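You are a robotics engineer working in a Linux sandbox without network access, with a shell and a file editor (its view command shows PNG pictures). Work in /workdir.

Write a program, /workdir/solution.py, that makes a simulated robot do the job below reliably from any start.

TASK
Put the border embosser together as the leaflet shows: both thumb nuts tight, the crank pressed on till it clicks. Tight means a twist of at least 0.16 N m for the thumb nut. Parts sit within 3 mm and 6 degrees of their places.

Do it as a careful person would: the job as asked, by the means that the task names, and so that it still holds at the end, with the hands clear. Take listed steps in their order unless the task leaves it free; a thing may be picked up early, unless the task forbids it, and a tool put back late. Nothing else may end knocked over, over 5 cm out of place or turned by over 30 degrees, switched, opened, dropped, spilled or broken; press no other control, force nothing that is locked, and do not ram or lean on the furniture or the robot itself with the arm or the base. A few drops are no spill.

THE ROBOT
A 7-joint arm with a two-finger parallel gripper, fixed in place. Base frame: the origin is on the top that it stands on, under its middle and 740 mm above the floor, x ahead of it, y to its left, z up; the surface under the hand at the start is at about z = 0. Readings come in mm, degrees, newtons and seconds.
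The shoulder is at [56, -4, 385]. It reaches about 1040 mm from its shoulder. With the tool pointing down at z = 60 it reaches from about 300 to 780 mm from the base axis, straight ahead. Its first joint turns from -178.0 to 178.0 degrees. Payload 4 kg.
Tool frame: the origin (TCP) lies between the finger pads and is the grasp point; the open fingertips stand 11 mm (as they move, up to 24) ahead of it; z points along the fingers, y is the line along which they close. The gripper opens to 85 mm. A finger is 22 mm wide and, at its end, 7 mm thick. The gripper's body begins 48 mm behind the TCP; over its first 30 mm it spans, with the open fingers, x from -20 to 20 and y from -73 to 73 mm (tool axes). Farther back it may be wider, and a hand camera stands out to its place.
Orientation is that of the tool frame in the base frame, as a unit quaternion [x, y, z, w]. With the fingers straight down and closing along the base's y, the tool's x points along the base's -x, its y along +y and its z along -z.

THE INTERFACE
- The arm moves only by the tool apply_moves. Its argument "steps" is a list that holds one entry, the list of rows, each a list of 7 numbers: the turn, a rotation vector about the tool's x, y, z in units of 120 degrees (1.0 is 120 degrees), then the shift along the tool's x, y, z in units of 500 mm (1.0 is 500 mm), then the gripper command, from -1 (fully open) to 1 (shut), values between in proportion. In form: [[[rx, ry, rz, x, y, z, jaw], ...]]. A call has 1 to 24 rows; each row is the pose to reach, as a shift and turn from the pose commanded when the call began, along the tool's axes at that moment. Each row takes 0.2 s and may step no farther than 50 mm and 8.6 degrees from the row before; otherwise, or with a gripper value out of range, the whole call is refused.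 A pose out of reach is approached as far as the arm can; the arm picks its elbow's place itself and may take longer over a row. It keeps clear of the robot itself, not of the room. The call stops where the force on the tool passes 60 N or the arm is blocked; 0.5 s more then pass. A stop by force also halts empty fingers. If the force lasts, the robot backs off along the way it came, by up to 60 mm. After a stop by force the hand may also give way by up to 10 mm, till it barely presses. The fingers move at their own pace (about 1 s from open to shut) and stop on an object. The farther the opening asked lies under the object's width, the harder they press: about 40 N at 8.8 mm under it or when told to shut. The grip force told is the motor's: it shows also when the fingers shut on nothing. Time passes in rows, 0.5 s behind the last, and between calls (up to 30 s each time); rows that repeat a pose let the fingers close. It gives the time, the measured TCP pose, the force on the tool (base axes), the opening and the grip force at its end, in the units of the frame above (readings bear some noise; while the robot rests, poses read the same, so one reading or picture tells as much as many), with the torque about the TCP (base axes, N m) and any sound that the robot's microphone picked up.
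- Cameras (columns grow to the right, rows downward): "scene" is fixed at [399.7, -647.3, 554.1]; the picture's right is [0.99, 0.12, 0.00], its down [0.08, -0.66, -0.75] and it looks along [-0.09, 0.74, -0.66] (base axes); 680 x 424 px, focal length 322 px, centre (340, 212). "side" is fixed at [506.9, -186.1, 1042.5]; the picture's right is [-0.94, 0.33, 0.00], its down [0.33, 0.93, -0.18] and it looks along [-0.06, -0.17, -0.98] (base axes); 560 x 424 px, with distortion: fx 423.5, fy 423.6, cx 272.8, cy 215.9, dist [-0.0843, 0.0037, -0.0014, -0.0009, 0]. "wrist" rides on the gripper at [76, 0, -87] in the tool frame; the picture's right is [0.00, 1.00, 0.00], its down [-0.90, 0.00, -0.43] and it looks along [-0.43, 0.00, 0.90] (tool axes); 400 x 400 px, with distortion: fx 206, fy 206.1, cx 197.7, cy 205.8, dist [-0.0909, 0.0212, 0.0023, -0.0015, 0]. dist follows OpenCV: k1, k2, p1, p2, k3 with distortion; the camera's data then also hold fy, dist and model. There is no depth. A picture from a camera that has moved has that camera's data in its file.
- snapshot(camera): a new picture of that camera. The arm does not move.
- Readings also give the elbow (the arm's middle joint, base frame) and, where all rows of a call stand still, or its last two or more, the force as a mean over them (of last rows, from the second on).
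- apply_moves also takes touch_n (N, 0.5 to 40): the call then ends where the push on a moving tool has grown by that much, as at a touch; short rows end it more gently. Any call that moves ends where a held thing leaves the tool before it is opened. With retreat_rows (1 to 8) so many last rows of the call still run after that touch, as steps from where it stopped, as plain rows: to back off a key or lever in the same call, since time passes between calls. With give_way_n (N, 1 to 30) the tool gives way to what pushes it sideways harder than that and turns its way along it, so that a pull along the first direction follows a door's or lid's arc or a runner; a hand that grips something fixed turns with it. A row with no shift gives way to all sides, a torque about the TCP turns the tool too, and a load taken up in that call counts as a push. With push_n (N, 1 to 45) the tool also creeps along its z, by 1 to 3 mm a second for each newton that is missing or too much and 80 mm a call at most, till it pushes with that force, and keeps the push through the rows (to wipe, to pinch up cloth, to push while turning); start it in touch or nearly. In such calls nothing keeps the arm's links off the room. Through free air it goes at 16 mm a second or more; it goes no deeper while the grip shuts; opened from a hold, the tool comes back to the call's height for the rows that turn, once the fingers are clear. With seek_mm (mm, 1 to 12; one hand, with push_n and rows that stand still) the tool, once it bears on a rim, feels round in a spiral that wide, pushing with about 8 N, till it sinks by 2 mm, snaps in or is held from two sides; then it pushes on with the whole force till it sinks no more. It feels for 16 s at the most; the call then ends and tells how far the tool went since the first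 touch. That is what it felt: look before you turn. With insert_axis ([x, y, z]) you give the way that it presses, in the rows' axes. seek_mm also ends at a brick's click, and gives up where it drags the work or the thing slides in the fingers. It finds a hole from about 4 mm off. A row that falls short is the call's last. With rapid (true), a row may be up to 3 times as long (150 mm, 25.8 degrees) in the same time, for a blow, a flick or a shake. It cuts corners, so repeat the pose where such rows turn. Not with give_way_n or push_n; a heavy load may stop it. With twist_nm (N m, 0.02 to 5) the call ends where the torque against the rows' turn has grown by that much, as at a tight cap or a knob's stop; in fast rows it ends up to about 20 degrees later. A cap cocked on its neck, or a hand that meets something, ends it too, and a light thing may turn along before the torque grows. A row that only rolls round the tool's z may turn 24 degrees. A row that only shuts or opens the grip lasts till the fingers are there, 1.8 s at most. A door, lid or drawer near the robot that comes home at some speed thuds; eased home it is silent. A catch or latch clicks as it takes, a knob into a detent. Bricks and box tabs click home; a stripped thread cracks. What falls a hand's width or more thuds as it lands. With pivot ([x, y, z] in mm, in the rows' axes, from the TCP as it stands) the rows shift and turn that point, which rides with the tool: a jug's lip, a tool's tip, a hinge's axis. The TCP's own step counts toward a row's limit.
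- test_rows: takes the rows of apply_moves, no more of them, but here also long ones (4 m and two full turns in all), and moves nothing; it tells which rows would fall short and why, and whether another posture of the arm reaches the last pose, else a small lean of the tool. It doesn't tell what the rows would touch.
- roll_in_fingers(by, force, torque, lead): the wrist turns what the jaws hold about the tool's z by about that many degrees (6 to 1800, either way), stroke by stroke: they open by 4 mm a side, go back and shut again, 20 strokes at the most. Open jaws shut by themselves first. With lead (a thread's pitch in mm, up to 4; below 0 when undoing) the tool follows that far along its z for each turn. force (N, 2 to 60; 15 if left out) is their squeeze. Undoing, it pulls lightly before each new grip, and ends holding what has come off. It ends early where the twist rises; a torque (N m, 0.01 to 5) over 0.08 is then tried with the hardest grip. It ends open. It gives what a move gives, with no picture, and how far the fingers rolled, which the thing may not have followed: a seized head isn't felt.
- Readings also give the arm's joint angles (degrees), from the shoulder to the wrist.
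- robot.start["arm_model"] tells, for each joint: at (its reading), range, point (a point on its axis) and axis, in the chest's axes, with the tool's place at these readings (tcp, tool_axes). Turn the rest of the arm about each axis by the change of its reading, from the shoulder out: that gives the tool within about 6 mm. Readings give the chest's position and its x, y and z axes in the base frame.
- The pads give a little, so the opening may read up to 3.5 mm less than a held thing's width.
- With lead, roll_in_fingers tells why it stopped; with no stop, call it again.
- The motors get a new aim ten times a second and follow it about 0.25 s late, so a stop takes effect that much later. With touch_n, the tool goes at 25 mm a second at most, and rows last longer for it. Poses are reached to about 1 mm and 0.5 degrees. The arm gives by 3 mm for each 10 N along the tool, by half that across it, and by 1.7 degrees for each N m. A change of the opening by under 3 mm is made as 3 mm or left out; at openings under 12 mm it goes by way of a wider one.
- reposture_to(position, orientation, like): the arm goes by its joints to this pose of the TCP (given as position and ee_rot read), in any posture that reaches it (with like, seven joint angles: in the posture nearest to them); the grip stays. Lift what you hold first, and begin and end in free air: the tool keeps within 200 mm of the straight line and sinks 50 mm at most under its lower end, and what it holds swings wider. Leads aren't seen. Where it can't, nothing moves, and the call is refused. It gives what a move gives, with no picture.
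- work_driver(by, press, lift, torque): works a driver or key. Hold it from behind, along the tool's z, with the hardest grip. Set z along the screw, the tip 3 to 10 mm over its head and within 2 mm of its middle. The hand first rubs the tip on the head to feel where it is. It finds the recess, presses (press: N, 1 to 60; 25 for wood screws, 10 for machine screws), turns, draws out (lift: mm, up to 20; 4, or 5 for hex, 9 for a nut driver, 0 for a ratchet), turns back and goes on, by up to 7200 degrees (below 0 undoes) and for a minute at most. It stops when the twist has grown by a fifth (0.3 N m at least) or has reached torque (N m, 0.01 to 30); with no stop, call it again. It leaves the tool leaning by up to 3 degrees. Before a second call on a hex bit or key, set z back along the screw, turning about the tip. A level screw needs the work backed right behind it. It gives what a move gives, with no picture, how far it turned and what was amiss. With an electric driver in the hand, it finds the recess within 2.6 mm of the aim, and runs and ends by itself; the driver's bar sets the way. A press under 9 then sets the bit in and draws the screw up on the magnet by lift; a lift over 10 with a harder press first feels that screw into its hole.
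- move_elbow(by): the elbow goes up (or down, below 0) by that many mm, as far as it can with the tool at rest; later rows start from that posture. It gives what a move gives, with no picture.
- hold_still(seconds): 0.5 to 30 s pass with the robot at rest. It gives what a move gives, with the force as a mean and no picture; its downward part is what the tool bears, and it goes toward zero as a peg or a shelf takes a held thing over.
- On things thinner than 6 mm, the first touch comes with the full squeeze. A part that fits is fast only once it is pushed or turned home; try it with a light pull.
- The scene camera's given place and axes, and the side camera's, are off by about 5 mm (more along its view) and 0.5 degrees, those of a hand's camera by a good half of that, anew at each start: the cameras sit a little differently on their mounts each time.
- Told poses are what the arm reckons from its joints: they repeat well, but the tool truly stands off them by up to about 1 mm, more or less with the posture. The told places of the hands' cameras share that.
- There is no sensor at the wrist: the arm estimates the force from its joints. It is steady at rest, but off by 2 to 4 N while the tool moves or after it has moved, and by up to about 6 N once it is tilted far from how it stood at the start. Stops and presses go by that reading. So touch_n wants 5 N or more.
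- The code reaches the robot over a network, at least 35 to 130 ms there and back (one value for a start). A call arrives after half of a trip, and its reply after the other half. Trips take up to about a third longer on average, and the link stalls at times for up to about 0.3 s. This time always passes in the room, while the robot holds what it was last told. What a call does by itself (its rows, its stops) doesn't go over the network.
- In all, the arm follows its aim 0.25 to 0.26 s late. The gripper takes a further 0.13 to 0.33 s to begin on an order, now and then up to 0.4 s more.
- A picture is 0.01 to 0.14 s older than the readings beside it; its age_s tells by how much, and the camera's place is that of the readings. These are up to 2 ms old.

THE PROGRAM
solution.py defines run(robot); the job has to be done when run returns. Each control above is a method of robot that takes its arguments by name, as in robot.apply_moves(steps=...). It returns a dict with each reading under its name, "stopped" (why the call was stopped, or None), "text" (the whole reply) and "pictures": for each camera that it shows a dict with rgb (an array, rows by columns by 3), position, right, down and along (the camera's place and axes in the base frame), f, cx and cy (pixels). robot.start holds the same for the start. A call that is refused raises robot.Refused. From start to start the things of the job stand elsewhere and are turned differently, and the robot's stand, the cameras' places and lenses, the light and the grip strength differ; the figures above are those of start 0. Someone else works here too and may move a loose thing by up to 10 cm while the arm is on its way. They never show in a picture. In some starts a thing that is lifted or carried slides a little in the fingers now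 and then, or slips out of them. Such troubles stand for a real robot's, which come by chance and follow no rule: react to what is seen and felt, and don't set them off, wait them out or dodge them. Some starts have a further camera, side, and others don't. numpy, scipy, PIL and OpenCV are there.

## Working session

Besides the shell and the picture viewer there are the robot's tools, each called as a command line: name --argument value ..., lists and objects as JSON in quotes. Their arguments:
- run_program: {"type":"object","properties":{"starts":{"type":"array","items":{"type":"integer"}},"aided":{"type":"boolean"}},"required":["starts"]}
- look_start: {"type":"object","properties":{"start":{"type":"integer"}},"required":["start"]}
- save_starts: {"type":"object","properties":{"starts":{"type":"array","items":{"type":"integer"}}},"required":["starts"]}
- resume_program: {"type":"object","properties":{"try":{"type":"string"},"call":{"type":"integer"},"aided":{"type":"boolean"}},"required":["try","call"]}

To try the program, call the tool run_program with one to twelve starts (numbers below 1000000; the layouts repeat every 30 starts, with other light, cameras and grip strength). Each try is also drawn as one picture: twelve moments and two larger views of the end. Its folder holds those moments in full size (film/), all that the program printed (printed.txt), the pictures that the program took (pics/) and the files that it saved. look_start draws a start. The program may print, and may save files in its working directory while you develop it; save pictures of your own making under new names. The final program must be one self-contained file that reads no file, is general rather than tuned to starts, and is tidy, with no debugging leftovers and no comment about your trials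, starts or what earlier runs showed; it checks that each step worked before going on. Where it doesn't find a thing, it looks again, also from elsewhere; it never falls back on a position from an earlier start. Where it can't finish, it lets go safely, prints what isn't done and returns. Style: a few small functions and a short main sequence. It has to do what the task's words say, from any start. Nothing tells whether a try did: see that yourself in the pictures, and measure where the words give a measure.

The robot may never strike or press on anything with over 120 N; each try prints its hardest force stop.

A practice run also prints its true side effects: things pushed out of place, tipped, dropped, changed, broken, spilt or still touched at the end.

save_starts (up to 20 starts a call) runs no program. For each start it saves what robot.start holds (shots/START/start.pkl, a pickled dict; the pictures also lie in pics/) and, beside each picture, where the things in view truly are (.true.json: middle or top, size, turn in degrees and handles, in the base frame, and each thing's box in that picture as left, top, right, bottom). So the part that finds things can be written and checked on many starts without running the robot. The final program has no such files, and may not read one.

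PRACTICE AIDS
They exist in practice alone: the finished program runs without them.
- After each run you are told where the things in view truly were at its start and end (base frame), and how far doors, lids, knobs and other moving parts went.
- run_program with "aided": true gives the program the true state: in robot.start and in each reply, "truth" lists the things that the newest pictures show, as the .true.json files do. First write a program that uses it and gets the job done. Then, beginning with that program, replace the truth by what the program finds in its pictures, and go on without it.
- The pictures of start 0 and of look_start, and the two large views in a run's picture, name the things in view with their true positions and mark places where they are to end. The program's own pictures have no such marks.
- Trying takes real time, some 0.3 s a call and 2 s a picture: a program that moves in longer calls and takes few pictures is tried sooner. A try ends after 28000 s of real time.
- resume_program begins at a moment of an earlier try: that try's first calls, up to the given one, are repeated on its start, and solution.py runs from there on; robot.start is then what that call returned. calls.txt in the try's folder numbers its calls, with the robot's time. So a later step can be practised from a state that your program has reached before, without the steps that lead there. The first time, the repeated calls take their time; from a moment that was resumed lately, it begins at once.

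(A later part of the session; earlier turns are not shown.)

View /workdir/v/a.png

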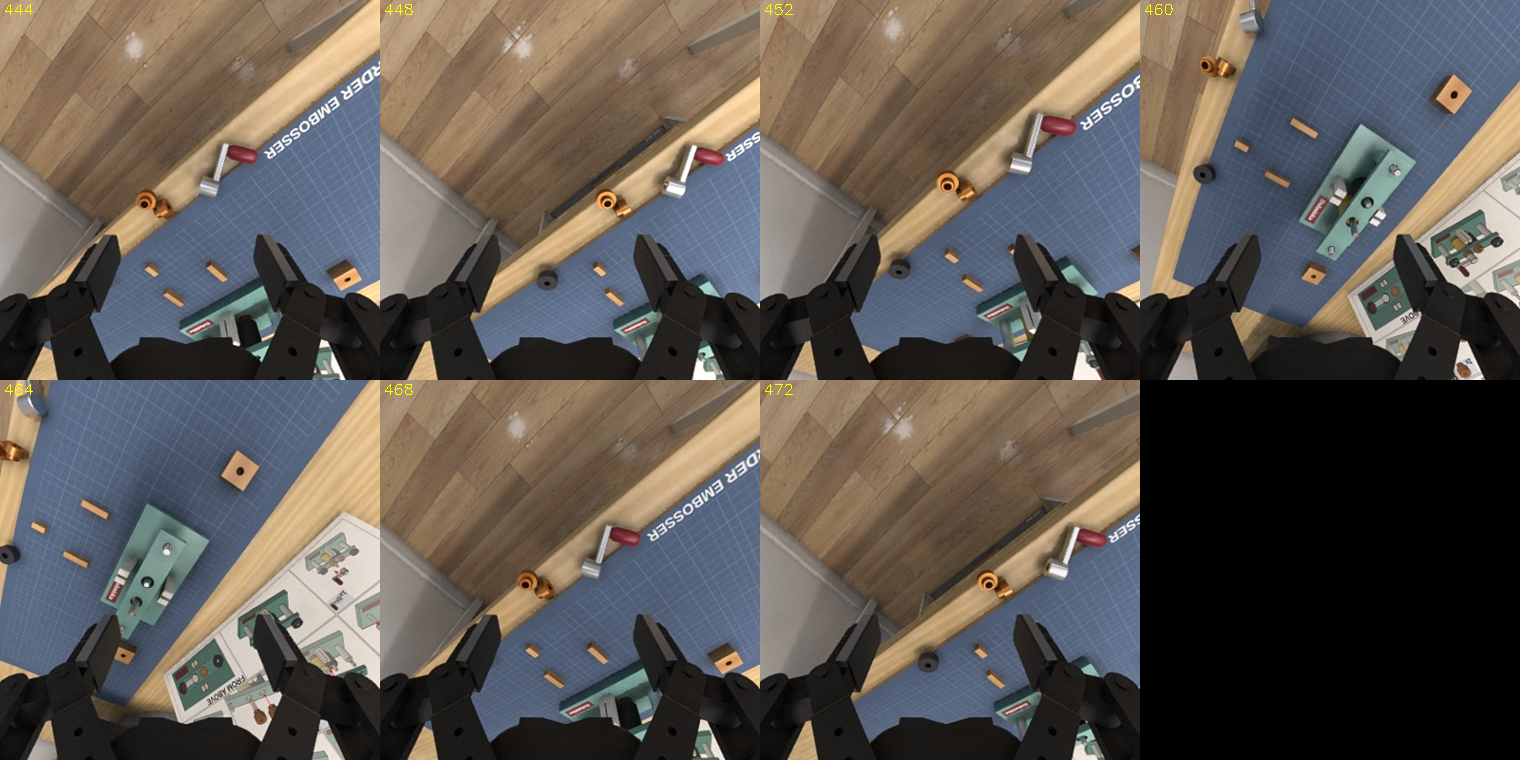

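```bash
cd /workdir && wc -l src/*.py && cat src/a_head.py src/b_shape.py src/c_parts.py
```

```text
   99 src/a_head.py
  163 src/b_shape.py
   85 src/c_parts.py
  282 src/d_view.py
  159 src/e_arm.py
   58 src/f_room.py
  176 src/g_table.py
  126 src/h_plan.py
  237 src/i_work.py
   72 src/j_job.py
 1457 total
"""Assembles the border embosser as its leaflet shows.

Parts are found by fitting their shapes to the edges in the wrist camera's pictures. A part that
lies askew or cannot be taken from straight above is first stood upright at a free place.
Lengths are in mm, angles in degrees, poses are 4 x 4 matrices.
"""
import collections
import functools
import itertools

import cv2
import numpy as np
from scipy.ndimage import maximum_filter1d
from scipy.spatial import cKDTree
from scipy.spatial.transform import Rotation

UP = np.array([0.0, 0.0, 1.0])
MAT_COLOUR = (85, 100, 122)
PALETTE = {  # each paint's colours from shade to highlight, where the mat looks like MAT_COLOUR
    "mat": [(42, 50, 62), MAT_COLOUR, (115, 135, 162)],
    "wood": [(100, 85, 62), (208, 181, 136), (290, 255, 195)],
    "block": [(52, 41, 31), (113, 84, 58), (208, 160, 110), (270, 215, 150)],
    "teal": [(35, 54, 54), (114, 146, 138), (185, 230, 217)],
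    "red": [(55, 18, 24), (115, 36, 48), (150, 80, 86), (195, 140, 142)],
    "bronze": [(46, 42, 42), (42, 30, 19), (95, 58, 28), (180, 116, 60), (235, 175, 100), (300, 260, 170)],
    "brass": [(58, 55, 38), (75, 65, 30), (150, 105, 35), (215, 172, 77), (290, 270, 160)],
    "dark": [(15, 16, 18), (47, 46, 46), (78, 76, 76)],
    "pale": [(100, 100, 100), (170, 168, 164), (300, 300, 295)],
    "steel": [(100, 98, 95), (180, 175, 170), (300, 300, 300)],
}
PAINTS = list(PALETTE)


class Failed(Exception):
    """A step did not work."""


# ---------------------------------------------------------------- poses

def pose(place=(0, 0, 0), turn=(0, 0, 0)):
    """Pose from a place and a rotation vector or matrix."""
    out = np.eye(4)
    turn = np.asarray(turn, float)
    out[:3, :3] = turn if turn.ndim == 2 else cv2.Rodrigues(np.radians(turn))[0]
    out[:3, 3] = place
    return out


def shift(x=0, y=0, z=0):
    return pose((x, y, z))


def spin(x=0, y=0, z=0):
    return pose(turn=(x, y, z))


def inverse(frame):
    return pose(-frame[:3, :3].T @ frame[:3, 3], frame[:3, :3].T)


def apply(frame, points):
    return np.asarray(points, float) @ frame[:3, :3].T + frame[:3, 3]


def turn_of(frame):
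    return Rotation.from_matrix(frame[:3, :3]).as_rotvec(degrees=True)


def unit(vector):
    return vector / (np.linalg.norm(vector, axis=-1, keepdims=True) + 1e-12)


def wrap(angle):
    return (angle + 180) % 360 - 180


def heading(vector):
    return np.degrees(np.arctan2(vector[1], vector[0]))


def tilt_of(frame):
    return np.degrees(np.arccos(np.clip(frame[2, 2], -1, 1)))


def distance(a, b):
    return np.linalg.norm(a[:3, 3] - b[:3, 3])


def levelled(frame, height):
    return pose((*frame[:2, 3], height), (0, 0, heading(frame[:3, 0])))


def axes(y, z):
    """Rotation matrix with this z axis and its y axis as near as can be to the given one."""
    z = unit(np.asarray(z, float))
    x = unit(np.cross(y, z))
    return np.column_stack([x, np.cross(z, x), z])


# ---------------------------------------------------------------- shapes

def steps(low, high, gap, least=2):
    """Middles of equal pieces, each about gap long."""
    count = int(max(least, round((high - low) / gap)))
    return low + (np.arange(count) + 0.5) * (high - low) / count


def lattice(*ranges):
    return np.stack(np.meshgrid(*ranges, indexing="ij"), -1).reshape(-1, len(ranges)).astype(float)


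def ring(x, radius, z, gap):
    """Points and tangents of a level circle."""
    angle = steps(0, 2 * np.pi, gap / radius, 10)
    cos, sin, length = np.cos(angle), np.sin(angle), 2 * np.pi * radius / len(angle)
    return np.c_[x + radius * cos, radius * sin, z + 0 * cos, -sin * length, cos * length, 0 * cos]


def segment(a, b, gap):
    span = np.subtract(b, a, dtype=float)
    share = steps(0, 1, gap / np.linalg.norm(span), 1)[:, None]
    return np.c_[a + share * span, np.tile(span / len(share), (len(share), 1))]


class Box:
    def __init__(self, x, y, width, depth, bottom, top, paint=None):
        self.low = np.array([x - width / 2, y - depth / 2, bottom], float)
        self.high = np.array([x + width / 2, y + depth / 2, top], float)
        self.paint, self.profile = paint, []

    def edges(self, gap):
        corners = sorted(set(itertools.product(*zip(self.low, self.high))))
        return np.vstack([segment(a, b, gap) for a, b in itertools.combinations(corners, 2)
                          if sum(u != v for u, v in zip(a, b)) == 1])

    def patches(self, gap):
        """Points on the surface, with outward normals as long as their patch is large."""
        out = []
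        for axis, (side, end) in itertools.product(range(3), ((-1, self.low), (1, self.high))):
            points = lattice(*[[end[k]] if k == axis else steps(self.low[k], self.high[k], gap, 1) for k in range(3)])
            area = np.delete(self.high - self.low, axis).prod() / len(points)
            out.append(np.c_[points, np.tile(np.eye(3)[axis] * side * area, (len(points), 1))])
        return np.vstack(out)

    def hides(self, points, rays, skin):
        a, b = (self.low + skin - points) / rays, (self.high - skin - points) / rays
        return np.maximum(np.minimum(a, b).max(1), 0) < np.maximum(a, b).min(1)


class Round:
    """A turned piece on an upright axis at x, given by the (radius, height) corners of its flank."""

    def __init__(self, profile, paint=None, x=0.0):
        self.profile, self.paint, self.x = profile, paint, x

    def edges(self, gap):
        return np.vstack([ring(self.x, *corner, gap) for corner in (self.profile[0], self.profile[-1])])

    def patches(self, gap):
        corners = [(0, self.profile[0][1]), *self.profile, (0, self.profile[-1][1])]
        out = []
        for a, b in zip(corners, corners[1:]):
            for r, z, dr, dz in segment(a, b, gap):
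                circle = ring(self.x, r, z, gap)
                length = np.linalg.norm(circle[:, 3:], axis=1)
                out.append(np.c_[circle[:, :3], circle[:, 4] * dz, -circle[:, 3] * dz, -dr * length])
        return np.vstack(out)

    def hides(self, points, rays, skin):
        off, flat = points[:, :2] - (self.x, 0), (rays[:, :2] ** 2).sum(1)
        mid = -(off * rays[:, :2]).sum(1) / flat
        hidden = False
        for (r0, bottom), (r1, top) in zip(self.profile, self.profile[1:]):
            half = np.sqrt(np.maximum(mid ** 2 - ((off ** 2).sum(1) - (min(r0, r1) - skin) ** 2) / flat, 0))
            a, b = (bottom + skin - points[:, 2]) / rays[:, 2], (top - skin - points[:, 2]) / rays[:, 2]
            enter = np.maximum(np.maximum(mid - half, np.minimum(a, b)), 0)
            hidden = hidden | (enter < np.minimum(mid + half, np.maximum(a, b)))
        return hidden


def cylinder(radius, bottom, top, paint=None, x=0.0):
    return Round([(radius, bottom), (radius, top)], paint, x)


def surface(piece, gap):
    return np.vstack([piece.edges(gap)[:, :3], piece.patches(gap)[:, :3]])


class Shape:
    """A solid of boxes and turned pieces, with round holes (x, radius, height) and flat marks on it."""

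    def __init__(self, pieces, holes=(), marks=(), gap=2.5):
        self.pieces = pieces
        edges = [each.edges(gap) for each in (*pieces, *marks)] + [ring(*hole, gap) for hole in holes]
        self.edges = np.vstack(edges)
        self.mirrored = np.vstack([(each[:, :3] - each[:, :3].mean(0)) * (k < len(pieces) and pieces[k].paint == "steel")
                                   for k, each in enumerate(edges)])
        self.flanks = np.vstack([np.zeros((0, 6))] + [segment((each.x, *a), (each.x, *b), gap) for each in pieces
                                                      for a, b in zip(each.profile, each.profile[1:])])
        patches = [each.patches(1.8 * gap) for each in pieces]
        self.hulls = [(each.paint, each.edges(2 * gap + 5)[:, :3] if each.profile else lattice(*zip(each.low, each.high)))
                      for each in pieces]
        self.points = np.vstack([each.edges(gap)[:, :3] for each in pieces] + [each[:, :3] for each in patches])
        self.middle = (self.points.min(0) + self.points.max(0)) / 2
        self.radius = np.linalg.norm(self.points - self.middle, axis=1).max()
        self.patches = np.vstack([np.c_[each, np.full(len(each), PAINTS.index(piece.paint) if piece.paint else -1)]
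                                  for piece, each in zip(pieces, patches)])
        for x, radius, z in holes:
            off = self.patches[:, :3] - (x, 0, z)
            self.patches[(np.hypot(off[:, 0], off[:, 1]) < radius) & (abs(off[:, 2]) < 0.1), 6] = -1
        self.patches = self.patches[self.patches[:, 6] >= 0]

    def skin(self):
        """Points close together all over the surface."""
        return np.vstack([surface(each, 1.8) for each in self.pieces]).astype(np.float32)

    def hides(self, points, eye):
        """Whether the solid stands between each point and the eye (all in its own axes)."""
        rays = eye - points + 1e-9
        return np.any([piece.hides(points, rays, 0.1) for piece in self.pieces], axis=0)

    def outline(self, eye, up):
        """Points and tangents of the edges and contours that show; steel's lower edges mirror the floor."""
        x, r, z, _, dr, dz = self.flanks.T
        cos = (r - dr / dz * (z - eye[2])) / (np.hypot(eye[0] - x, eye[1]) + 1e-6)
        lines = [self.edges[self.mirrored @ up > -1]]
        for side in (1, -1):
            angle = np.arctan2(eye[1], eye[0] - x) + side * np.arccos(np.clip(cos, -1, 1))
            c, s = np.cos(angle), np.sin(angle)
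            lines.append(np.c_[x + r * c, r * s, z, dr * c, dr * s, dz][abs(cos) < 1])
        lines = np.vstack(lines)
        return lines[~self.hides(lines[:, :3], eye)]

    def faces(self, eye, up):
        """Points, seen areas and paints of the patches that show; steel is pale only where it faces up."""
        points, normals, paints = self.patches[:, :3], self.patches[:, 3:6], self.patches[:, 6].astype(int)
        area = (normals * unit(eye - points)).sum(1)
        keep = (area > 0) & ((paints != PAINTS.index("steel")) | (unit(normals) @ up > 0.8))
        keep[keep] = ~self.hides(points[keep], eye)
        return points[keep], area[keep], paints[keep]


class Thing:
    """A shape at a pose in the base frame, with the share of it that the pictures bore out."""

    def __init__(self, shape, place, share=1.0):
        self.shape, self.pose, self.share, self.tries = shape, place, share, 0

    @property
    def middle(self):
        return apply(self.pose, self.shape.middle)

    def hides(self, points, eye):
        ray, off = points.mean(0) - eye, self.middle - eye
        miss = np.linalg.norm(off - ray * np.clip(off @ ray / (ray @ ray), 0, 1))
        if miss > self.shape.radius + np.linalg.norm(np.ptp(points, axis=0)) / 2:
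            return np.zeros(len(points), bool)
        back = inverse(self.pose)
        return self.shape.hides(apply(back, points), apply(back, eye))


# ---------------------------------------------------------------- the kit

class Kind(Shape):
    """A sort of loose part: its shape, the paint it is told by and the ways it may lie and be held.

    A hold is (x, lowest z, highest z, width, turn): the line that the pads bear on, and the way they
    close, in degrees from y. Lies are the (tilt, roll) in which it rests by itself, leans those in which it
    may rest on something. The part looks the same every period degrees about z; 0 means round.
    """

    def __init__(self, name, paint, pieces, holds, holes=(), lies=((90, 0),), leans=(), period=0, reversible=False, gap=2.0):
        super().__init__(pieces, holes, gap=gap)
        self.name, self.paint, self.holds, self.period = name, paint, holds, period
        self.flips = [np.eye(4)] + [shift(z=2 * self.middle[2]) @ spin(x=180)] * reversible
        self.mark = self.patches[self.patches[:, 6] == PAINTS.index(paint), :3].mean(0)
        self.lies, self.leans = [self.all_round(*each) for each in ((0, 0), *lies)], [self.all_round(*each) for each in leans]

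    def all_round(self, tilt, roll=0):
        return [self.resting(spin(z=yaw) @ spin(y=tilt) @ spin(z=roll))
                for yaw in range(0, 360 if tilt % 180 else self.period or 1, 10 if self.radius > 40 else 20)]

    def resting(self, turn):
        """Turned so, with its paint over the origin and its lowest point at z = 0."""
        return shift(*-apply(turn, self.mark)[:2], -apply(turn, self.points)[:, 2].min()) @ turn


def roller(name, paint, length, tilts):
    pieces = [cylinder(3.7, 0, 16.5, "steel"), cylinder(14.8, 16.5, 51.5, paint), cylinder(3.7, 51.5, length, "steel")]
    return Kind(name, paint, pieces, [(0, 18, 50, 30, 0)], leans=[(tilt, 0) for tilt in tilts],
                reversible=length == 68, gap=2.5)


BUSH = Kind("bush", "bronze", [cylinder(7.2, 0, 8, "bronze"), cylinder(11, 8, 16.7, "bronze")], [(0, 8, 16.5, 22, 0)],
            [(0, 4, 0), (0, 4, 16.7)], [(60, 0), (90, 0), (180, 0)], [(30, 0), (120, 0), (150, 0)])
NUT = Kind("thumb nut", "dark", [cylinder(8, 0, 3.5, "dark"), cylinder(14, 3.5, 14, "dark")], [(0, 4, 14, 28, 0)],
           [(0, 4, 0), (0, 4, 14)], [(90, 0), (180, 0)], [(20, 0), (42, 0), (140, 0)])
BRASS = roller("brass roller", "brass", 86, (55, 72, 108))
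RUBBER = roller("rubber roller", "dark", 68, (55, 72))
GUIDE = Kind("strip guide", "pale",
             [Box(0, 0, 20, 12, 0, 13, "pale")] + [Box(x, 0, 8.6, 12, 13, 52, "pale") for x in (5.7, -5.7)],
             [(0, 4, 50, 20, 90), (0, 4, 50, 12, 0)], lies=[(90, 0), (90, 90), (180, 0)], period=180, gap=2.5)
SLEEVE = Kind("spacer sleeve", "steel", [cylinder(9, 0, 46.5, "steel")], [(0, 2, 44.5, 18, 0)],
              [(0, 4.1, 0), (0, 4.1, 46.5)], reversible=True)
PLATE = Kind("bridge plate", "teal", [Box(0, 0, 152, 30, 0, 8, "teal")], [(0, 0, 8, 30, 0)],
             [(x, r, z) for x, r in ((15.3, 7.4), (-15.3, 7.4), (62, 4.5), (-62, 4.5)) for z in (0, 8)],
             lies=[(90, 90)], period=180, reversible=True, gap=3)
CRANK = Kind("hand crank", "red",
             [cylinder(9.7, 0, 17.2, "steel"), Box(28, 0, 39.5, 10.5, 10.5, 16.5, "steel"),
              Round([(4.8, 16.5), (7, 22), (7, 41), (6, 44.5), (3, 46.3)], "red", x=41)],
             [(0, 0, 17, 20, 0), (0, 0, 17, 20, 180), *((41, 22, 41, 14, turn) for turn in range(0, 360, 90))],
             [(0, 4, 0)], [(90, 86), (90, 274)], [(15, 0), (76, 80), (76, 280), (90, 97), (90, 263)], period=360, gap=2.5)
STOCK = {PLATE: 1, BRASS: 1, RUBBER: 1, CRANK: 1, GUIDE: 2, NUT: 2, BUSH: 4, SLEEVE: 2}

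BASE = Shape([Box(0, 0, 164, 92, 0, 16, "teal"), Box(50, -32, 48, 16, 15.7, 16.05, "red"),
              cylinder(4, 16, 84, "steel", 62), cylinder(4, 16, 84, "steel", -62)], [(15.3, 7.6, 16), (-15.3, 7.6, 16)],
             [Box(0, y, 21.4, 13.4, 16, 16) for y in (29, -29)], gap=4)
BOARD = Shape([Box(0, -50, 700, 300, -8, 0, "mat")], gap=15)
LAID_OUT = Shape([*BOARD.pieces, Box(0, 0, 164, 92, 0, 16, "teal"), Box(0, -102, 152, 30, 10, 18, "teal")], gap=10)
BLOCKS = Shape([Box(170, 30, 32, 32, 0, 17, "block"), Box(-170, 30, 32, 32, 0, 17, "block"),
                Box(40, -102, 8, 36, 0, 10, "block"), Box(-40, -102, 8, 36, 0, 10, "block"),
                Box(22, -163, 8, 18, 0, 11, "block")])
LEAFLET = Shape([Box(0, 148.5, 420, 297, -2, 0, "pale"), Box(0, 87, 420, 2, -172, -170)], gap=10)
LEAFLET_ROOM = Shape([Box(0, 200, 640, 160, 0, 270)], gap=40)
WALL_TOPS = Shape([Box(0, 400, 900, 20, 325, 330), Box(670, 100, 20, 700, 595, 600)], gap=40)
ROBOT = Shape([Box(15, 46, 210, 348, 0, 100, "dark"), cylinder(125, 0, 75, "pale"), cylinder(55, 100, 450, "pale", 60),
               Box(-60, 185, 70, 70, 100, 900, "mat")], gap=20)
MAT_TOP = 8.0

Seat = collections.namedtuple("Seat", "kind place depth aside", defaults=(0, 0))
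SEATS = [  # the leaflet's order: where each part sits on the base, how deep it slides, how far aside it comes down
    Seat(BUSH, shift(-15.3, 0, 8), 8), Seat(BUSH, shift(15.3, 0, 8), 8),
    Seat(RUBBER, shift(-15.3, 0, 8.4), 16.5), Seat(BRASS, shift(15.3, 0, 8.4), 16.5, 3),
    Seat(GUIDE, shift(0, 29, 8), 8), Seat(GUIDE, shift(0, -29, 8), 8),
    Seat(SLEEVE, shift(-62, 0, 16), 68), Seat(SLEEVE, shift(62, 0, 16), 68),
    Seat(PLATE, shift(0, 0, 62.5), 32),
    Seat(BUSH, shift(-15.3, 0, 62.5), 14), Seat(BUSH, shift(15.3, 0, 62.5), 32),
    Seat(NUT, shift(-62, 0, 78.7), 5.3), Seat(NUT, shift(62, 0, 78.7), 5.3),
    Seat(CRANK, shift(15.3, 0, 82.9), 11.5)]
HOLDERS = [Seat(PLATE, shift(0, -102, 10))]
HOLDERS += [Seat(kind, shift(x, 30, 0.5), 16.5) for kind in (BRASS, RUBBER) for x in (170, -170)]
HOLDERS += [Seat(CRANK, shift(22, -163) @ spin(z=yaw) @ shift(-26)) for yaw in range(-150, 181, 30) if yaw != 90]
NUT_RUN, CRANK_RUN = 8.2, 1.0  # a nut is screwed, and the crank pressed, so far down from its seat
PITCH, NUT_TORQUE = 1.25, 0.26
```

```bash
cd /workdir && cat src/d_view.py src/e_arm.py src/f_room.py
```

```text
# ---------------------------------------------------------------- pictures

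class Camera:
    """What is learnt about a camera: its pose from the TCP and the gains that even out its colours."""

    def __init__(self, picture, origin):
        frame = self.frame(picture, origin)
        self.mount = shift(*apply(inverse(frame), picture["position"]))
        self.gains = np.ones(3)

    @staticmethod
    def frame(picture, origin):
        return pose(origin, np.column_stack([picture[key] for key in ("right", "down", "along")]))


def colour_features(colours):
    """Warmth, greenness and brightness, each in units of its spread on one paint."""
    red, green, blue = np.moveaxis(colours, -1, 0)
    total = red + green + blue + 30
    return np.stack([(red - blue) / total / 0.04, (green - (red + blue) / 2) / total / 0.02, np.log(total) / 0.22], -1)


class View:
    """One picture, with maps of how well each pixel fits an edge or a paint."""
    RIM, WAYS = 120, 8

    def __init__(self, picture, camera, tool=None, opening=None):
        self.picture, self.camera = picture, camera
        self.frame = camera.frame(picture, picture["position"] if tool is None else tool[:3, 3])
        self.image = cv2.GaussianBlur(picture["rgb"].astype(np.float32), (0, 0), 0.7)
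        self.clear = np.zeros(self.image.shape[:2], np.uint8)
        self.clear[2:-2, 2:-2] = 1
        self.others, self.maps, self.taken = [], None, None
        if tool is not None:
            corners = [lattice(*zip(*box)) for box in hand_boxes(opening)[[0, 1, 2, 4, 5, 6]]]
            corners += [lattice((-20, 20), (side * opening * 0.4, side * 110), (-35, -50)) for side in (1, -1)]
            self.clear[int(0.82 * len(self.clear)):] = 0
            self.clear[self.covered([apply(tool, each) for each in corners])] = 0

    @property
    def pose(self):
        return self.frame @ self.camera.mount

    def project(self, points, mount=None):
        local = apply(inverse(self.frame @ (self.camera.mount if mount is None else mount)), points)
        x, y = np.moveaxis(np.clip(local[..., :2] / np.maximum(local[..., 2:], 1), -1.6, 1.6), -1, 0)
        k1, k2, p1, p2, k3 = self.picture.get("dist", np.zeros(5))
        r = x * x + y * y
        radial = 1 + r * (k1 + r * (k2 + r * k3))
        u = x * radial + 2 * p1 * x * y + p2 * (r + 2 * x * x)
        v = y * radial + 2 * p2 * x * y + p1 * (r + 2 * y * y)
        f = self.picture["f"]
        return np.stack([f * u + self.picture["cx"], self.picture.get("fy", f) * v + self.picture["cy"]], -1)

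    def covered(self, solids):
        """The pixels within the hull of any of these sets of points."""
        mask = np.zeros_like(self.clear)
        for points in solids:
            ahead = apply(inverse(self.pose), points)[:, 2] > 10
            if ahead.sum() > 2:
                cv2.fillConvexPoly(mask, cv2.convexHull(np.round(self.project(points[ahead])).astype(np.int32)), 1)
        return mask > 0

    def at(self, image, pixels):
        rows, columns = image.shape[:2]
        return image[np.clip(np.rint(pixels[..., 1]), 0, rows - 1).astype(int),
                     np.clip(np.rint(pixels[..., 0]), 0, columns - 1).astype(int)]

    def likeness(self):
        """For each paint, how much each pixel looks like it."""
        features = colour_features(self.image * self.camera.gains).astype(np.float32)
        out = {}
        for paint, ramp in PALETTE.items():
            shades = np.vstack([np.linspace(a, b, 5) for a, b in zip(ramp, ramp[1:])])
            shades = colour_features(np.minimum(shades, 255 * self.camera.gains)).astype(np.float32)
            nearest = (features ** 2).sum(-1) + ((shades ** 2).sum(1) - 2 * features @ shades.T).min(-1)
            out[paint] = np.exp(-nearest / 4).astype(np.float16)
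        return out

    def edginess(self):
        """For each way across, how much more than its surroundings each pixel looks like an edge."""
        image = np.sqrt(cv2.GaussianBlur(self.image, (0, 0), 0.8) + 10)
        across, down = (cv2.Sobel(image, -1, *order) / 8 for order in ((1, 0), (0, 1)))
        slopes = [np.linalg.norm(across * np.cos(way) + down * np.sin(way), axis=2)
                  for way in np.arange(self.WAYS) * np.pi / self.WAYS]
        edges = [np.clip((slope - 0.5 * slopes[k - self.WAYS // 2]) / 0.6, 0, 1) for k, slope in enumerate(slopes)]
        return [(edge - np.maximum(cv2.GaussianBlur(edge, (0, 0), 5), 0.25)).astype(np.float16) for edge in edges]

    def expect(self, others):
        """Makes the maps: a pixel speaks for a paint as far as the other things do not account for it."""
        self.others = others
        like = self.likeness
        mat = self.covered([apply(each.pose, BOARD.points) for each in others if each.shape is BOARD])
        walls = cv2.morphologyEx(like["pale"].astype(np.float32), cv2.MORPH_OPEN, np.ones((45, 45)))
        backdrop = np.maximum(np.where(mat, like["mat"], like["wood"]), np.maximum(walls, 0.25))
        self.taken = np.zeros((*mat.shape, len(PAINTS)), bool)
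        for k, paint in enumerate(PAINTS):
            mask = self.covered([apply(each.pose, hull) for each in others for own, hull in each.shape.hulls if own == paint])
            mask = self.taken[..., k] = cv2.dilate(mask.astype(np.uint8), np.ones((5, 5))) > 0
            backdrop[mask] = np.maximum(backdrop[mask], like[paint][mask])
        printed = self.covered([apply(each.pose, LEAFLET.points) for each in others if each.shape is LEAFLET])
        backdrop[printed] = np.maximum(backdrop[printed], 0.6)
        layers = np.array([like[paint] - backdrop for paint in PAINTS] + self.edginess) * self.clear
        self.maps = np.pad((100 * layers).astype(np.int8), ((0, 0), (self.RIM, self.RIM), (self.RIM, self.RIM)))

    def cells(self, layers, pixels):
        """Flat indices into the maps."""
        _, rows, columns = self.maps.shape
        column, row = np.clip(np.rint(pixels).astype(int) + self.RIM, 0, (columns - 1, rows - 1)).T
        return (layers * rows + row) * columns + column

    def open_to(self, points):
        """Whether each point shows, as far as the hand and the other things go."""
        hidden = self.at(self.clear, self.project(points)) == 0
        for each in self.others if len(points) else ():
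            hidden |= each.hides(points, self.pose[:3, 3])
        return ~hidden

    def faces(self, shape, place):
        """Points of the visible surface in the base frame, their paints, cells in the maps and areas."""
        points, areas, paints = shape.faces(apply(inverse(place), self.pose[:3, 3]), place[2, :3])
        points = apply(place, points)
        return points, paints, self.cells(paints, self.project(points)), areas

    def lines(self, shape, place):
        """Model points of the visible outline, their pixels, normals in the picture and weights as areas."""
        lines = shape.outline(apply(inverse(place), self.pose[:3, 3]), place[2, :3])
        pixels = self.project(apply(place, lines[:, :3]))
        along = self.project(apply(place, lines[:, :3] + 0.1 * lines[:, 3:])) - pixels
        scale = np.linalg.norm(apply(place, shape.middle) - self.pose[:3, 3]) / self.picture["f"]
        return lines[:, :3], pixels, unit(along[:, ::-1] * (-1, 1)), 40 * scale * np.linalg.norm(along, axis=1)

    def tally(self, shape, place, shifts):
        """How well the shape fits at each of these small shifts from the pose."""
        _, _, cells, areas = self.faces(shape, place)
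        _, pixels, normals, lengths = self.lines(shape, place)
        ways = np.rint(np.arctan2(normals[:, 1], normals[:, 0]) * self.WAYS / np.pi).astype(int) % self.WAYS
        cells = np.r_[cells, self.cells(len(PAINTS) + ways, pixels)]
        middle = apply(place, shape.middle)
        moves = np.rint(self.project(middle + shifts) - self.project(middle)).astype(int) @ (1, self.maps.shape[2])
        moves, back = np.unique(moves, return_inverse=True)
        return (self.maps.take(moves[:, None] + cells, mode="clip") @ np.r_[areas, lengths].astype(np.float32))[back] / 100

    def rate(self, shape, place):
        """How much of the shape's paint and outline is found, how much of them shows and how much is hidden."""
        patches, paints, cells, areas = self.faces(shape, place)
        telling = ~self.at(self.taken, self.project(patches))[np.arange(len(paints)), paints]
        points, pixels, _, lengths = self.lines(shape, place)
        _, found, _, weights = self.match(shape, place, 1.5)
        scores = np.r_[self.maps.take(cells) / 100, weights * np.exp(-((found - pixels) ** 2).sum(1) / 0.8) - 0.2]
        shows = self.open_to(np.vstack([patches, apply(place, points)]))
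        sizes = np.r_[areas * (0.3 + 0.7 * telling), lengths]
        return np.array([scores @ (sizes * shows), sizes @ shows, sizes @ ~shows])

    def match(self, shape, place, span):
        """For each outline point, the picture's edge within span pixels of it, and a weight."""
        points, pixels, normals, _ = self.lines(shape, place)
        offsets = np.arange(-span - 1.5, span + 1.6, 0.25)
        grid = (pixels[:, None] + offsets[:, None] * normals[:, None]).astype(np.float32)
        colours = np.sqrt(np.maximum(cv2.remap(self.image, grid[..., 0], grid[..., 1], cv2.INTER_CUBIC), 0) + 10)
        slope = np.linalg.norm(colours[:, 8:] - colours[:, :-8], axis=2)
        left, mid, right, offsets = slope[:, :-4], slope[:, 2:-2], slope[:, 4:], offsets[6:-6]
        peaks = (mid >= slope[:, 1:-3]) & (mid >= slope[:, 3:-1])
        worth = peaks * mid / (mid + 1.5) * np.exp(-0.5 * (offsets / span) ** 2)
        best = np.arange(len(points)), worth.argmax(1)
        fine = np.clip((left - right)[best] / ((left - 2 * mid + right)[best] - 1e-6) / 4, -0.25, 0.25)
        weight = peaks[best] * np.clip(mid[best] - 0.3, 0, 1) * self.open_to(apply(place, points))
        return points, pixels + (offsets[best[1]] + fine)[:, None] * normals, normals, weight


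FREE, LEVEL = np.diag((0.02, 0.02, 0.2, 0.05, 0.05, 0.02)), np.diag((0.02, 0.02, 10, 30, 30, 0.02))


def refine(shape, views, place, stiffness, spans=(4, 3, 2, 1.5)):
    """Moves a pose till the shape's outline lies on the pictures' edges; stiffness weighs its shift and turn."""
    prior = place
    for span in spans:
        matches = [view.match(shape, place, span) for view in views]

        def misfit(change):
            moved = nudged(shape, place, change)
            off = np.r_[apply(moved, shape.middle) - apply(prior, shape.middle), turn_of(moved @ inverse(prior))]
            return np.concatenate([((view.project(apply(moved, points)) - found) * normals).sum(1)
                                   for view, (points, found, normals, _) in zip(views, matches)] + [stiffness @ off])
        place = nudged(shape, place, robust_step(misfit, 6, np.concatenate([m[3] for m in matches]), span / 4))
    return place


def nudged(shape, place, change):
    """The pose shifted, and turned about the shape's middle, in base axes."""
    middle = apply(place, shape.middle)
    return pose(middle + change[:3], change[3:]) @ shift(*-middle) @ place


def robust_step(misfit, count, weights, scale):
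    """Gauss-Newton step that discounts outliers; misfits beyond the weights count in full."""
    start = misfit(np.zeros(count))
    slopes = np.column_stack([(misfit(row) - start) / 0.01 for row in np.eye(count) * 0.01])
    change, trust = np.zeros(count), np.ones(len(start))
    for _ in range(5):
        trust[:len(weights)] = weights / (1 + ((start + slopes @ change)[:len(weights)] / scale) ** 2)
        change = -np.linalg.solve(slopes.T @ (slopes * trust[:, None]) + 1e-3 * np.eye(count), slopes.T @ (start * trust))
    return change


def rate(shape, views, place):
    """The evidence for the shape at this pose, as a share of what could have been seen."""
    found, shown, hidden = sum(view.rate(shape, place) for view in views)
    return found / (shown + 0.15 * hidden + 300)


def grid(reach, step, lifts=(0,)):
    span = np.arange(-reach, reach + 0.1, step)
    return lattice(span, span, lifts)


def search(shape, views, places, shifts):
    """Each of the poses at its best shift, the best fitting first."""
    tallies = np.array([sum(view.tally(shape, place, shifts) for view in views) for place in places])
    return [shift(*shifts[tallies[k].argmax()]) @ places[k] for k in np.argsort(-tallies.max(1))]


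def narrow_down(shape, views, place, *stages):
    """Searches on the level, stage by stage; a stage is the reach of its shifts and of its turns."""
    for reach, turn in stages:
        turns = [nudged(shape, place, (0, 0, 0, 0, 0, yaw)) for yaw in np.linspace(-turn, turn, 9)]
        place = search(shape, views, turns, grid(reach, reach / 10))[0]
    return place


def disc(radius):
    return cv2.getStructuringElement(cv2.MORPH_ELLIPSE, (2 * max(1, round(radius)) + 1,) * 2)


def spots(views, paint, frame, xs, ys, heights, size):
    """The places, on a grid in the frame, where the views agree on a blob of this paint; the best come first."""
    best = []
    for height in heights:
        points = apply(frame, lattice(xs, ys, [0])) * (1, 1, 0) + (0, 0, height)
        votes, seen = np.zeros((2, len(points)), np.float32)
        for view in views:
            pixels = view.project(points)
            votes += np.maximum(view.maps.take(view.cells(PAINTS.index(paint), pixels)), -10) / 100
            seen += view.at(view.clear, pixels)
        votes = (votes / (seen + 0.5)).reshape(len(xs), -1)
        votes = cv2.GaussianBlur(votes, (0, 0), size)
        votes -= np.maximum(cv2.morphologyEx(votes, cv2.MORPH_OPEN, disc(5 * size)), 0)
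        peaks = np.flatnonzero(votes == cv2.dilate(votes, np.ones((9, 9))))
        best += [(votes.flat[k], points[k]) for k in peaks if votes.flat[k] > 0.05]
    return [point for _, point in sorted(best, key=lambda each: -each[0])]


def apart(points, gap, count):
    """The first few points that lie at least a gap apart, seen from above."""
    out = []
    for point in points:
        if len(out) < count and all(np.linalg.norm((point - other)[:2]) > gap for other in out):
            out.append(point)
    return out


def calibrate(camera, views, base):
    """Finds the camera's mount together with the base's pose; the base stands level at its known height."""
    told = camera.mount
    for span in (8, 6, 4, 3, 2, 1.5):
        matches = [view.match(BASE, base, span) for view in views]

        def changed(change):
            return base @ pose((*change[:2], 0), (0, 0, change[2])), camera.mount @ pose(change[3:6], change[6:])

        def misfit(change):
            place, mount = changed(change)
            off = inverse(told) @ mount
            return np.concatenate([((view.project(apply(place, points), mount) - found) * normals).sum(1)
                                   for view, (points, found, normals, _) in zip(views, matches)]
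                                  + [0.1 * off[:3, 3], turn_of(off)])
        base, camera.mount = changed(robust_step(misfit, 9, np.concatenate([m[3] for m in matches]), span / 4))
    return base


# ---------------------------------------------------------------- the arm

SHOULDER = np.array([60.0, 0.0, 385.0])
UPPER_ARM, FOREARM, WRIST = 421.0, 314.0, 309.0
OPEN = 85.0
EYE = (76, 0, -87)
CRUISE, CARRY = 100.0, 35.0  # least heights on the way, empty and with a part


def tip_depth(opening):
    """How far the fingertips stand ahead of the TCP."""
    return min(24.0, np.sqrt(57.15 ** 2 - (opening / 2 - 5.3) ** 2) - 32.4)


def hand_boxes(opening):
    """Boxes round the fingers (the first eight), the gripper's body, the wrist and the cameras."""
    half, tip = opening / 2, tip_depth(opening)
    finger = [((-11, half, tip - 20), (11, half + 8, tip)),
              ((-12, half, tip - 40), (12, half + 15, tip - 20)),
              ((-16, half + 2, tip - 58), (16, half + 30, tip - 38)),
              ((-20, max(0, half - 14), -78), (20, max(half + 31, 58), tip - 56))]
    other = [((a[0], -b[1], a[2]), (b[0], -a[1], b[2])) for a, b in finger]
    body = [((-20, -45, -78), (20, 45, -48)), ((-40, -45, -140), (40, 45, -72)), ((-48, -48, -360), (48, 48, -125)),
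            ((35, -16, -120), (100, 16, -80)), ((-65, -20, -125), (-35, 20, -85)), ((35, -52, -155), (80, 52, -112))]
    return np.array(finger + other + body, float)


def bearing(place):
    return heading(place[:3, 3] - SHOULDER)


def downward(point, roll=0.0):
    """Tool pose with the fingers straight down and the last joint at about this angle."""
    return pose(point, (0, 0, heading(SHOULDER - point) + roll)) @ spin(y=180)


def elbow_for(wrist):
    """The elbow's highest place for this place of the wrist."""
    span = wrist - SHOULDER
    length = np.linalg.norm(span)
    along = (UPPER_ARM ** 2 - FOREARM ** 2 + length ** 2) / (2 * length)
    rise = unit(UP - span * span[2] / length ** 2)
    return SHOULDER + span / length * along + rise * np.sqrt(max(UPPER_ARM ** 2 - along ** 2, 0))


def roll_of(tool):
    """How far the tool is rolled from the middle of the last joint's range."""
    out = unit((apply(tool, (0, 0, -WRIST)) - SHOULDER) * (1, 1, 0))
    middle = axes(np.cross(out, UP), tool[:3, 2])
    return -heading(middle.T @ tool[:3, 0])


def reachable(tool):
    """Whether the arm takes this pose with its elbow up; a wrist bent mostly sideways would swing the elbow out."""
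    wrist = apply(tool, (0, 0, -WRIST))
    span = wrist - SHOULDER
    under, aside, along = tool[:3, 2] @ axes(np.cross(UP, span), wrist - elbow_for(wrist))
    return (262 < np.linalg.norm(span) < 715 and np.linalg.norm(span[:2]) > 200 and abs(roll_of(tool)) < 140
            and along > -0.3 and under > -0.35 and abs(aside) < max(0.3, 1.3 * under))


def part_way(start, goal, share):
    """A pose on the straight way; the roll never passes through the last joint's end."""
    roll = roll_of(goal) - roll_of(start)
    swing = turn_of(inverse(start) @ goal @ spin(z=roll))
    return pose(start[:3, 3] * (1 - share) + goal[:3, 3] * share,
                (start @ spin(*swing * share) @ spin(z=-roll * share))[:3, :3])


def between(start, goal, step=45.0, turn=8.0):
    """Poses on the straight way to the goal, no farther apart than step and turn."""
    angle = 11 * np.linalg.norm(turn_of(inverse(start) @ part_way(start, goal, 0.1)))
    count = int(np.ceil(max(1, distance(start, goal) / step, angle / turn)))
    return [part_way(start, goal, k / count) for k in range(1, count + 1)]


def thinned(poses, step, turn=8.0):
    """Rows along a chain of poses, each as long as step and turn allow."""
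    fine = [each for a, b in zip(poses, poses[1:]) for each in between(a, b, step / 4, turn / 4)]
    rows = [poses[0]]
    for this, following in zip(fine, fine[1:]):
        if distance(rows[-1], following) > step or np.linalg.norm(turn_of(inverse(rows[-1]) @ following)) > turn:
            rows.append(this)
    return rows[1:] + [poses[-1]]


class Arm:
    """Moves the robot to poses in its base frame and keeps its last readings."""

    def __init__(self, robot):
        self.robot, self.jaws, self.heard = robot, OPEN, []
        self.read(robot.start)

    def read(self, reply):
        self.reply, self.opening = reply, reply["opening"]
        self.heard.append(str(reply.get("heard")))
        self.pose = pose(reply["position"], Rotation.from_quat(reply["ee_rot"]).as_matrix())

    @property
    def holding(self):
        return self.opening > self.jaws + 4 and self.reply["finger_force"] > 5

    @property
    def twisted(self):
        """Whether the elbow has swung out or the wrist has flipped."""
        joints = self.reply["joint angles"]
        return abs(joints[2]) > 45 or abs(joints[4]) > 110

    def steps(self, poses):
        """Rows for these poses; their turns run on past half a circle."""
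        rows, turn = [], np.zeros(3)
        for each in inverse(self.pose) @ np.array(poses):
            short = turn_of(each)
            turn = min(short, short - 360 * unit(short), key=lambda option: np.linalg.norm(option - turn))
            rows.append(np.r_[turn / 120, each[:3, 3] / 500, np.clip(1 - 2 * self.jaws / OPEN, -1, 1)].tolist())
        return [rows]

    def can_follow(self, poses):
        some = [poses[round(k)] for k in np.linspace(0, len(poses) - 1, min(24, len(poses)))]
        return "every row" in self.robot.test_rows(steps=self.steps(some))["text"]

    def follow(self, poses, **options):
        """Goes through the poses; tells whether nothing stopped it."""
        rows = list(poses)
        while rows:
            rows[:1] = between(self.pose, rows[0], 49, 8.5)
            self.read(self.robot.apply_moves(steps=self.steps(rows[:24]), **options))
            if self.reply["stopped"]:
                return False
            rows = rows[24:]
        return True

    def move(self, goal, step=45.0, **options):
        return self.follow(between(self.pose, goal, step), **options)

    def rise(self, height, step=45.0):
        return self.move(shift(z=height) @ self.pose, step)

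    def grip(self, opening):
        self.jaws = opening
        self.follow([self.pose])

    def screw(self, angle, torque):
        """Rolls the thing between the fingers down its thread; tells whether the torque stopped it."""
        self.read(self.robot.roll_in_fingers(by=angle, torque=torque, lead=PITCH))
        self.jaws = self.opening
        return "torque" in (self.reply["stopped"] or "")

    def settle(self):
        self.read(self.robot.hold_still(seconds=0.5))

    def recentre(self, tool):
        """Goes high up to this upright pose, in the plain posture: elbow up, wrist unflipped."""
        self.rise(max(0, tool[2, 3] - self.pose[2, 3]))
        self.read(self.robot.reposture_to(
            position=tool[:3, 3].tolist(), orientation=Rotation.from_matrix(tool[:3, :3]).as_quat().tolist(),
            like=[float(bearing(tool)), 25, 0, 90, 0, 65, float(roll_of(tool))]))


# ---------------------------------------------------------------- room to move

@functools.cache
def hand_points(opening):
    """Points all over the hand, in tool axes."""
    boxes = [Box(*(low + high)[:2] / 2, *(high - low)[:2], low[2], high[2]) for low, high in hand_boxes(opening)]
    return np.vstack([surface(box, gap) for box, gap in zip(boxes, (3, 5, 8, 8) * 2 + (10,) * 6)])


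class Relief:
    """The height of the things round a point, each grown sideways by a margin."""

    def __init__(self, things, centre, margin, cell=1.0, count=800):
        self.corner, self.cell, self.count = np.asarray(centre)[:2] - cell * count / 2, cell, count
        heights = np.zeros(count * count, np.float32)
        for each in things:
            if np.linalg.norm((each.middle - centre)[:2]) < each.shape.radius + cell * count / 2:
                points = apply(each.pose, each.shape.skin)
                np.maximum.at(heights, self.cells(points[:, 0], points[:, 1]), points[:, 2].astype(np.float32))
        heights = heights.reshape(count, count)
        heights[[0, -1]] = heights[:, [0, -1]] = 0
        self.heights = cv2.dilate(heights, disc(margin / cell))

    def cells(self, x, y):
        row, column = (np.clip((value - low) / self.cell, 0, self.count - 1).astype(int)
                       for value, low in zip((x, y), self.corner))
        return row * self.count + column

    def under(self, points):
        return self.heights.take(self.cells(points[..., 0], points[..., 1]))

    def clearance(self, points):
        """The least height of the points above the relief; they run along the last axis but one."""
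        return (points[..., 2] - self.under(points)).min(-1)


def about_shoulder(angle):
    return shift(*SHOULDER) @ spin(z=angle) @ shift(*-SHOULDER)


def way_over(relief, start, goal, load, lowest):
    """Poses that swing round the shoulder from above the start to above the goal.

    They keep the load's points clear of the relief and no lower than lowest, and rise and sink only once.
    """
    first, last = bearing(start), bearing(goal)
    ends = about_shoulder(-first) @ start, about_shoulder(-last) @ goal
    count = int(max(len(between(*ends, 20, 6)), abs(last - first) / 2, 2))
    way = [about_shoulder(first + share * (last - first)) @ part_way(*ends, share) for share in np.linspace(0, 1, count + 1)]
    points = np.array([apply(each, load) for each in way])
    lifts = np.maximum(12 - relief.clearance(points), lowest - points[..., 2].min(1))
    needs = np.array([each[2, 3] for each in way]) + lifts
    ramp = needs - lifts
    needs = np.maximum(maximum_filter1d(needs, 5), ramp)
    heights = np.minimum(np.maximum.accumulate(needs), np.maximum.accumulate(needs[::-1])[::-1])
    return [shift(z=height - each[2, 3]) @ each for each, height in zip(way, heights)]
```

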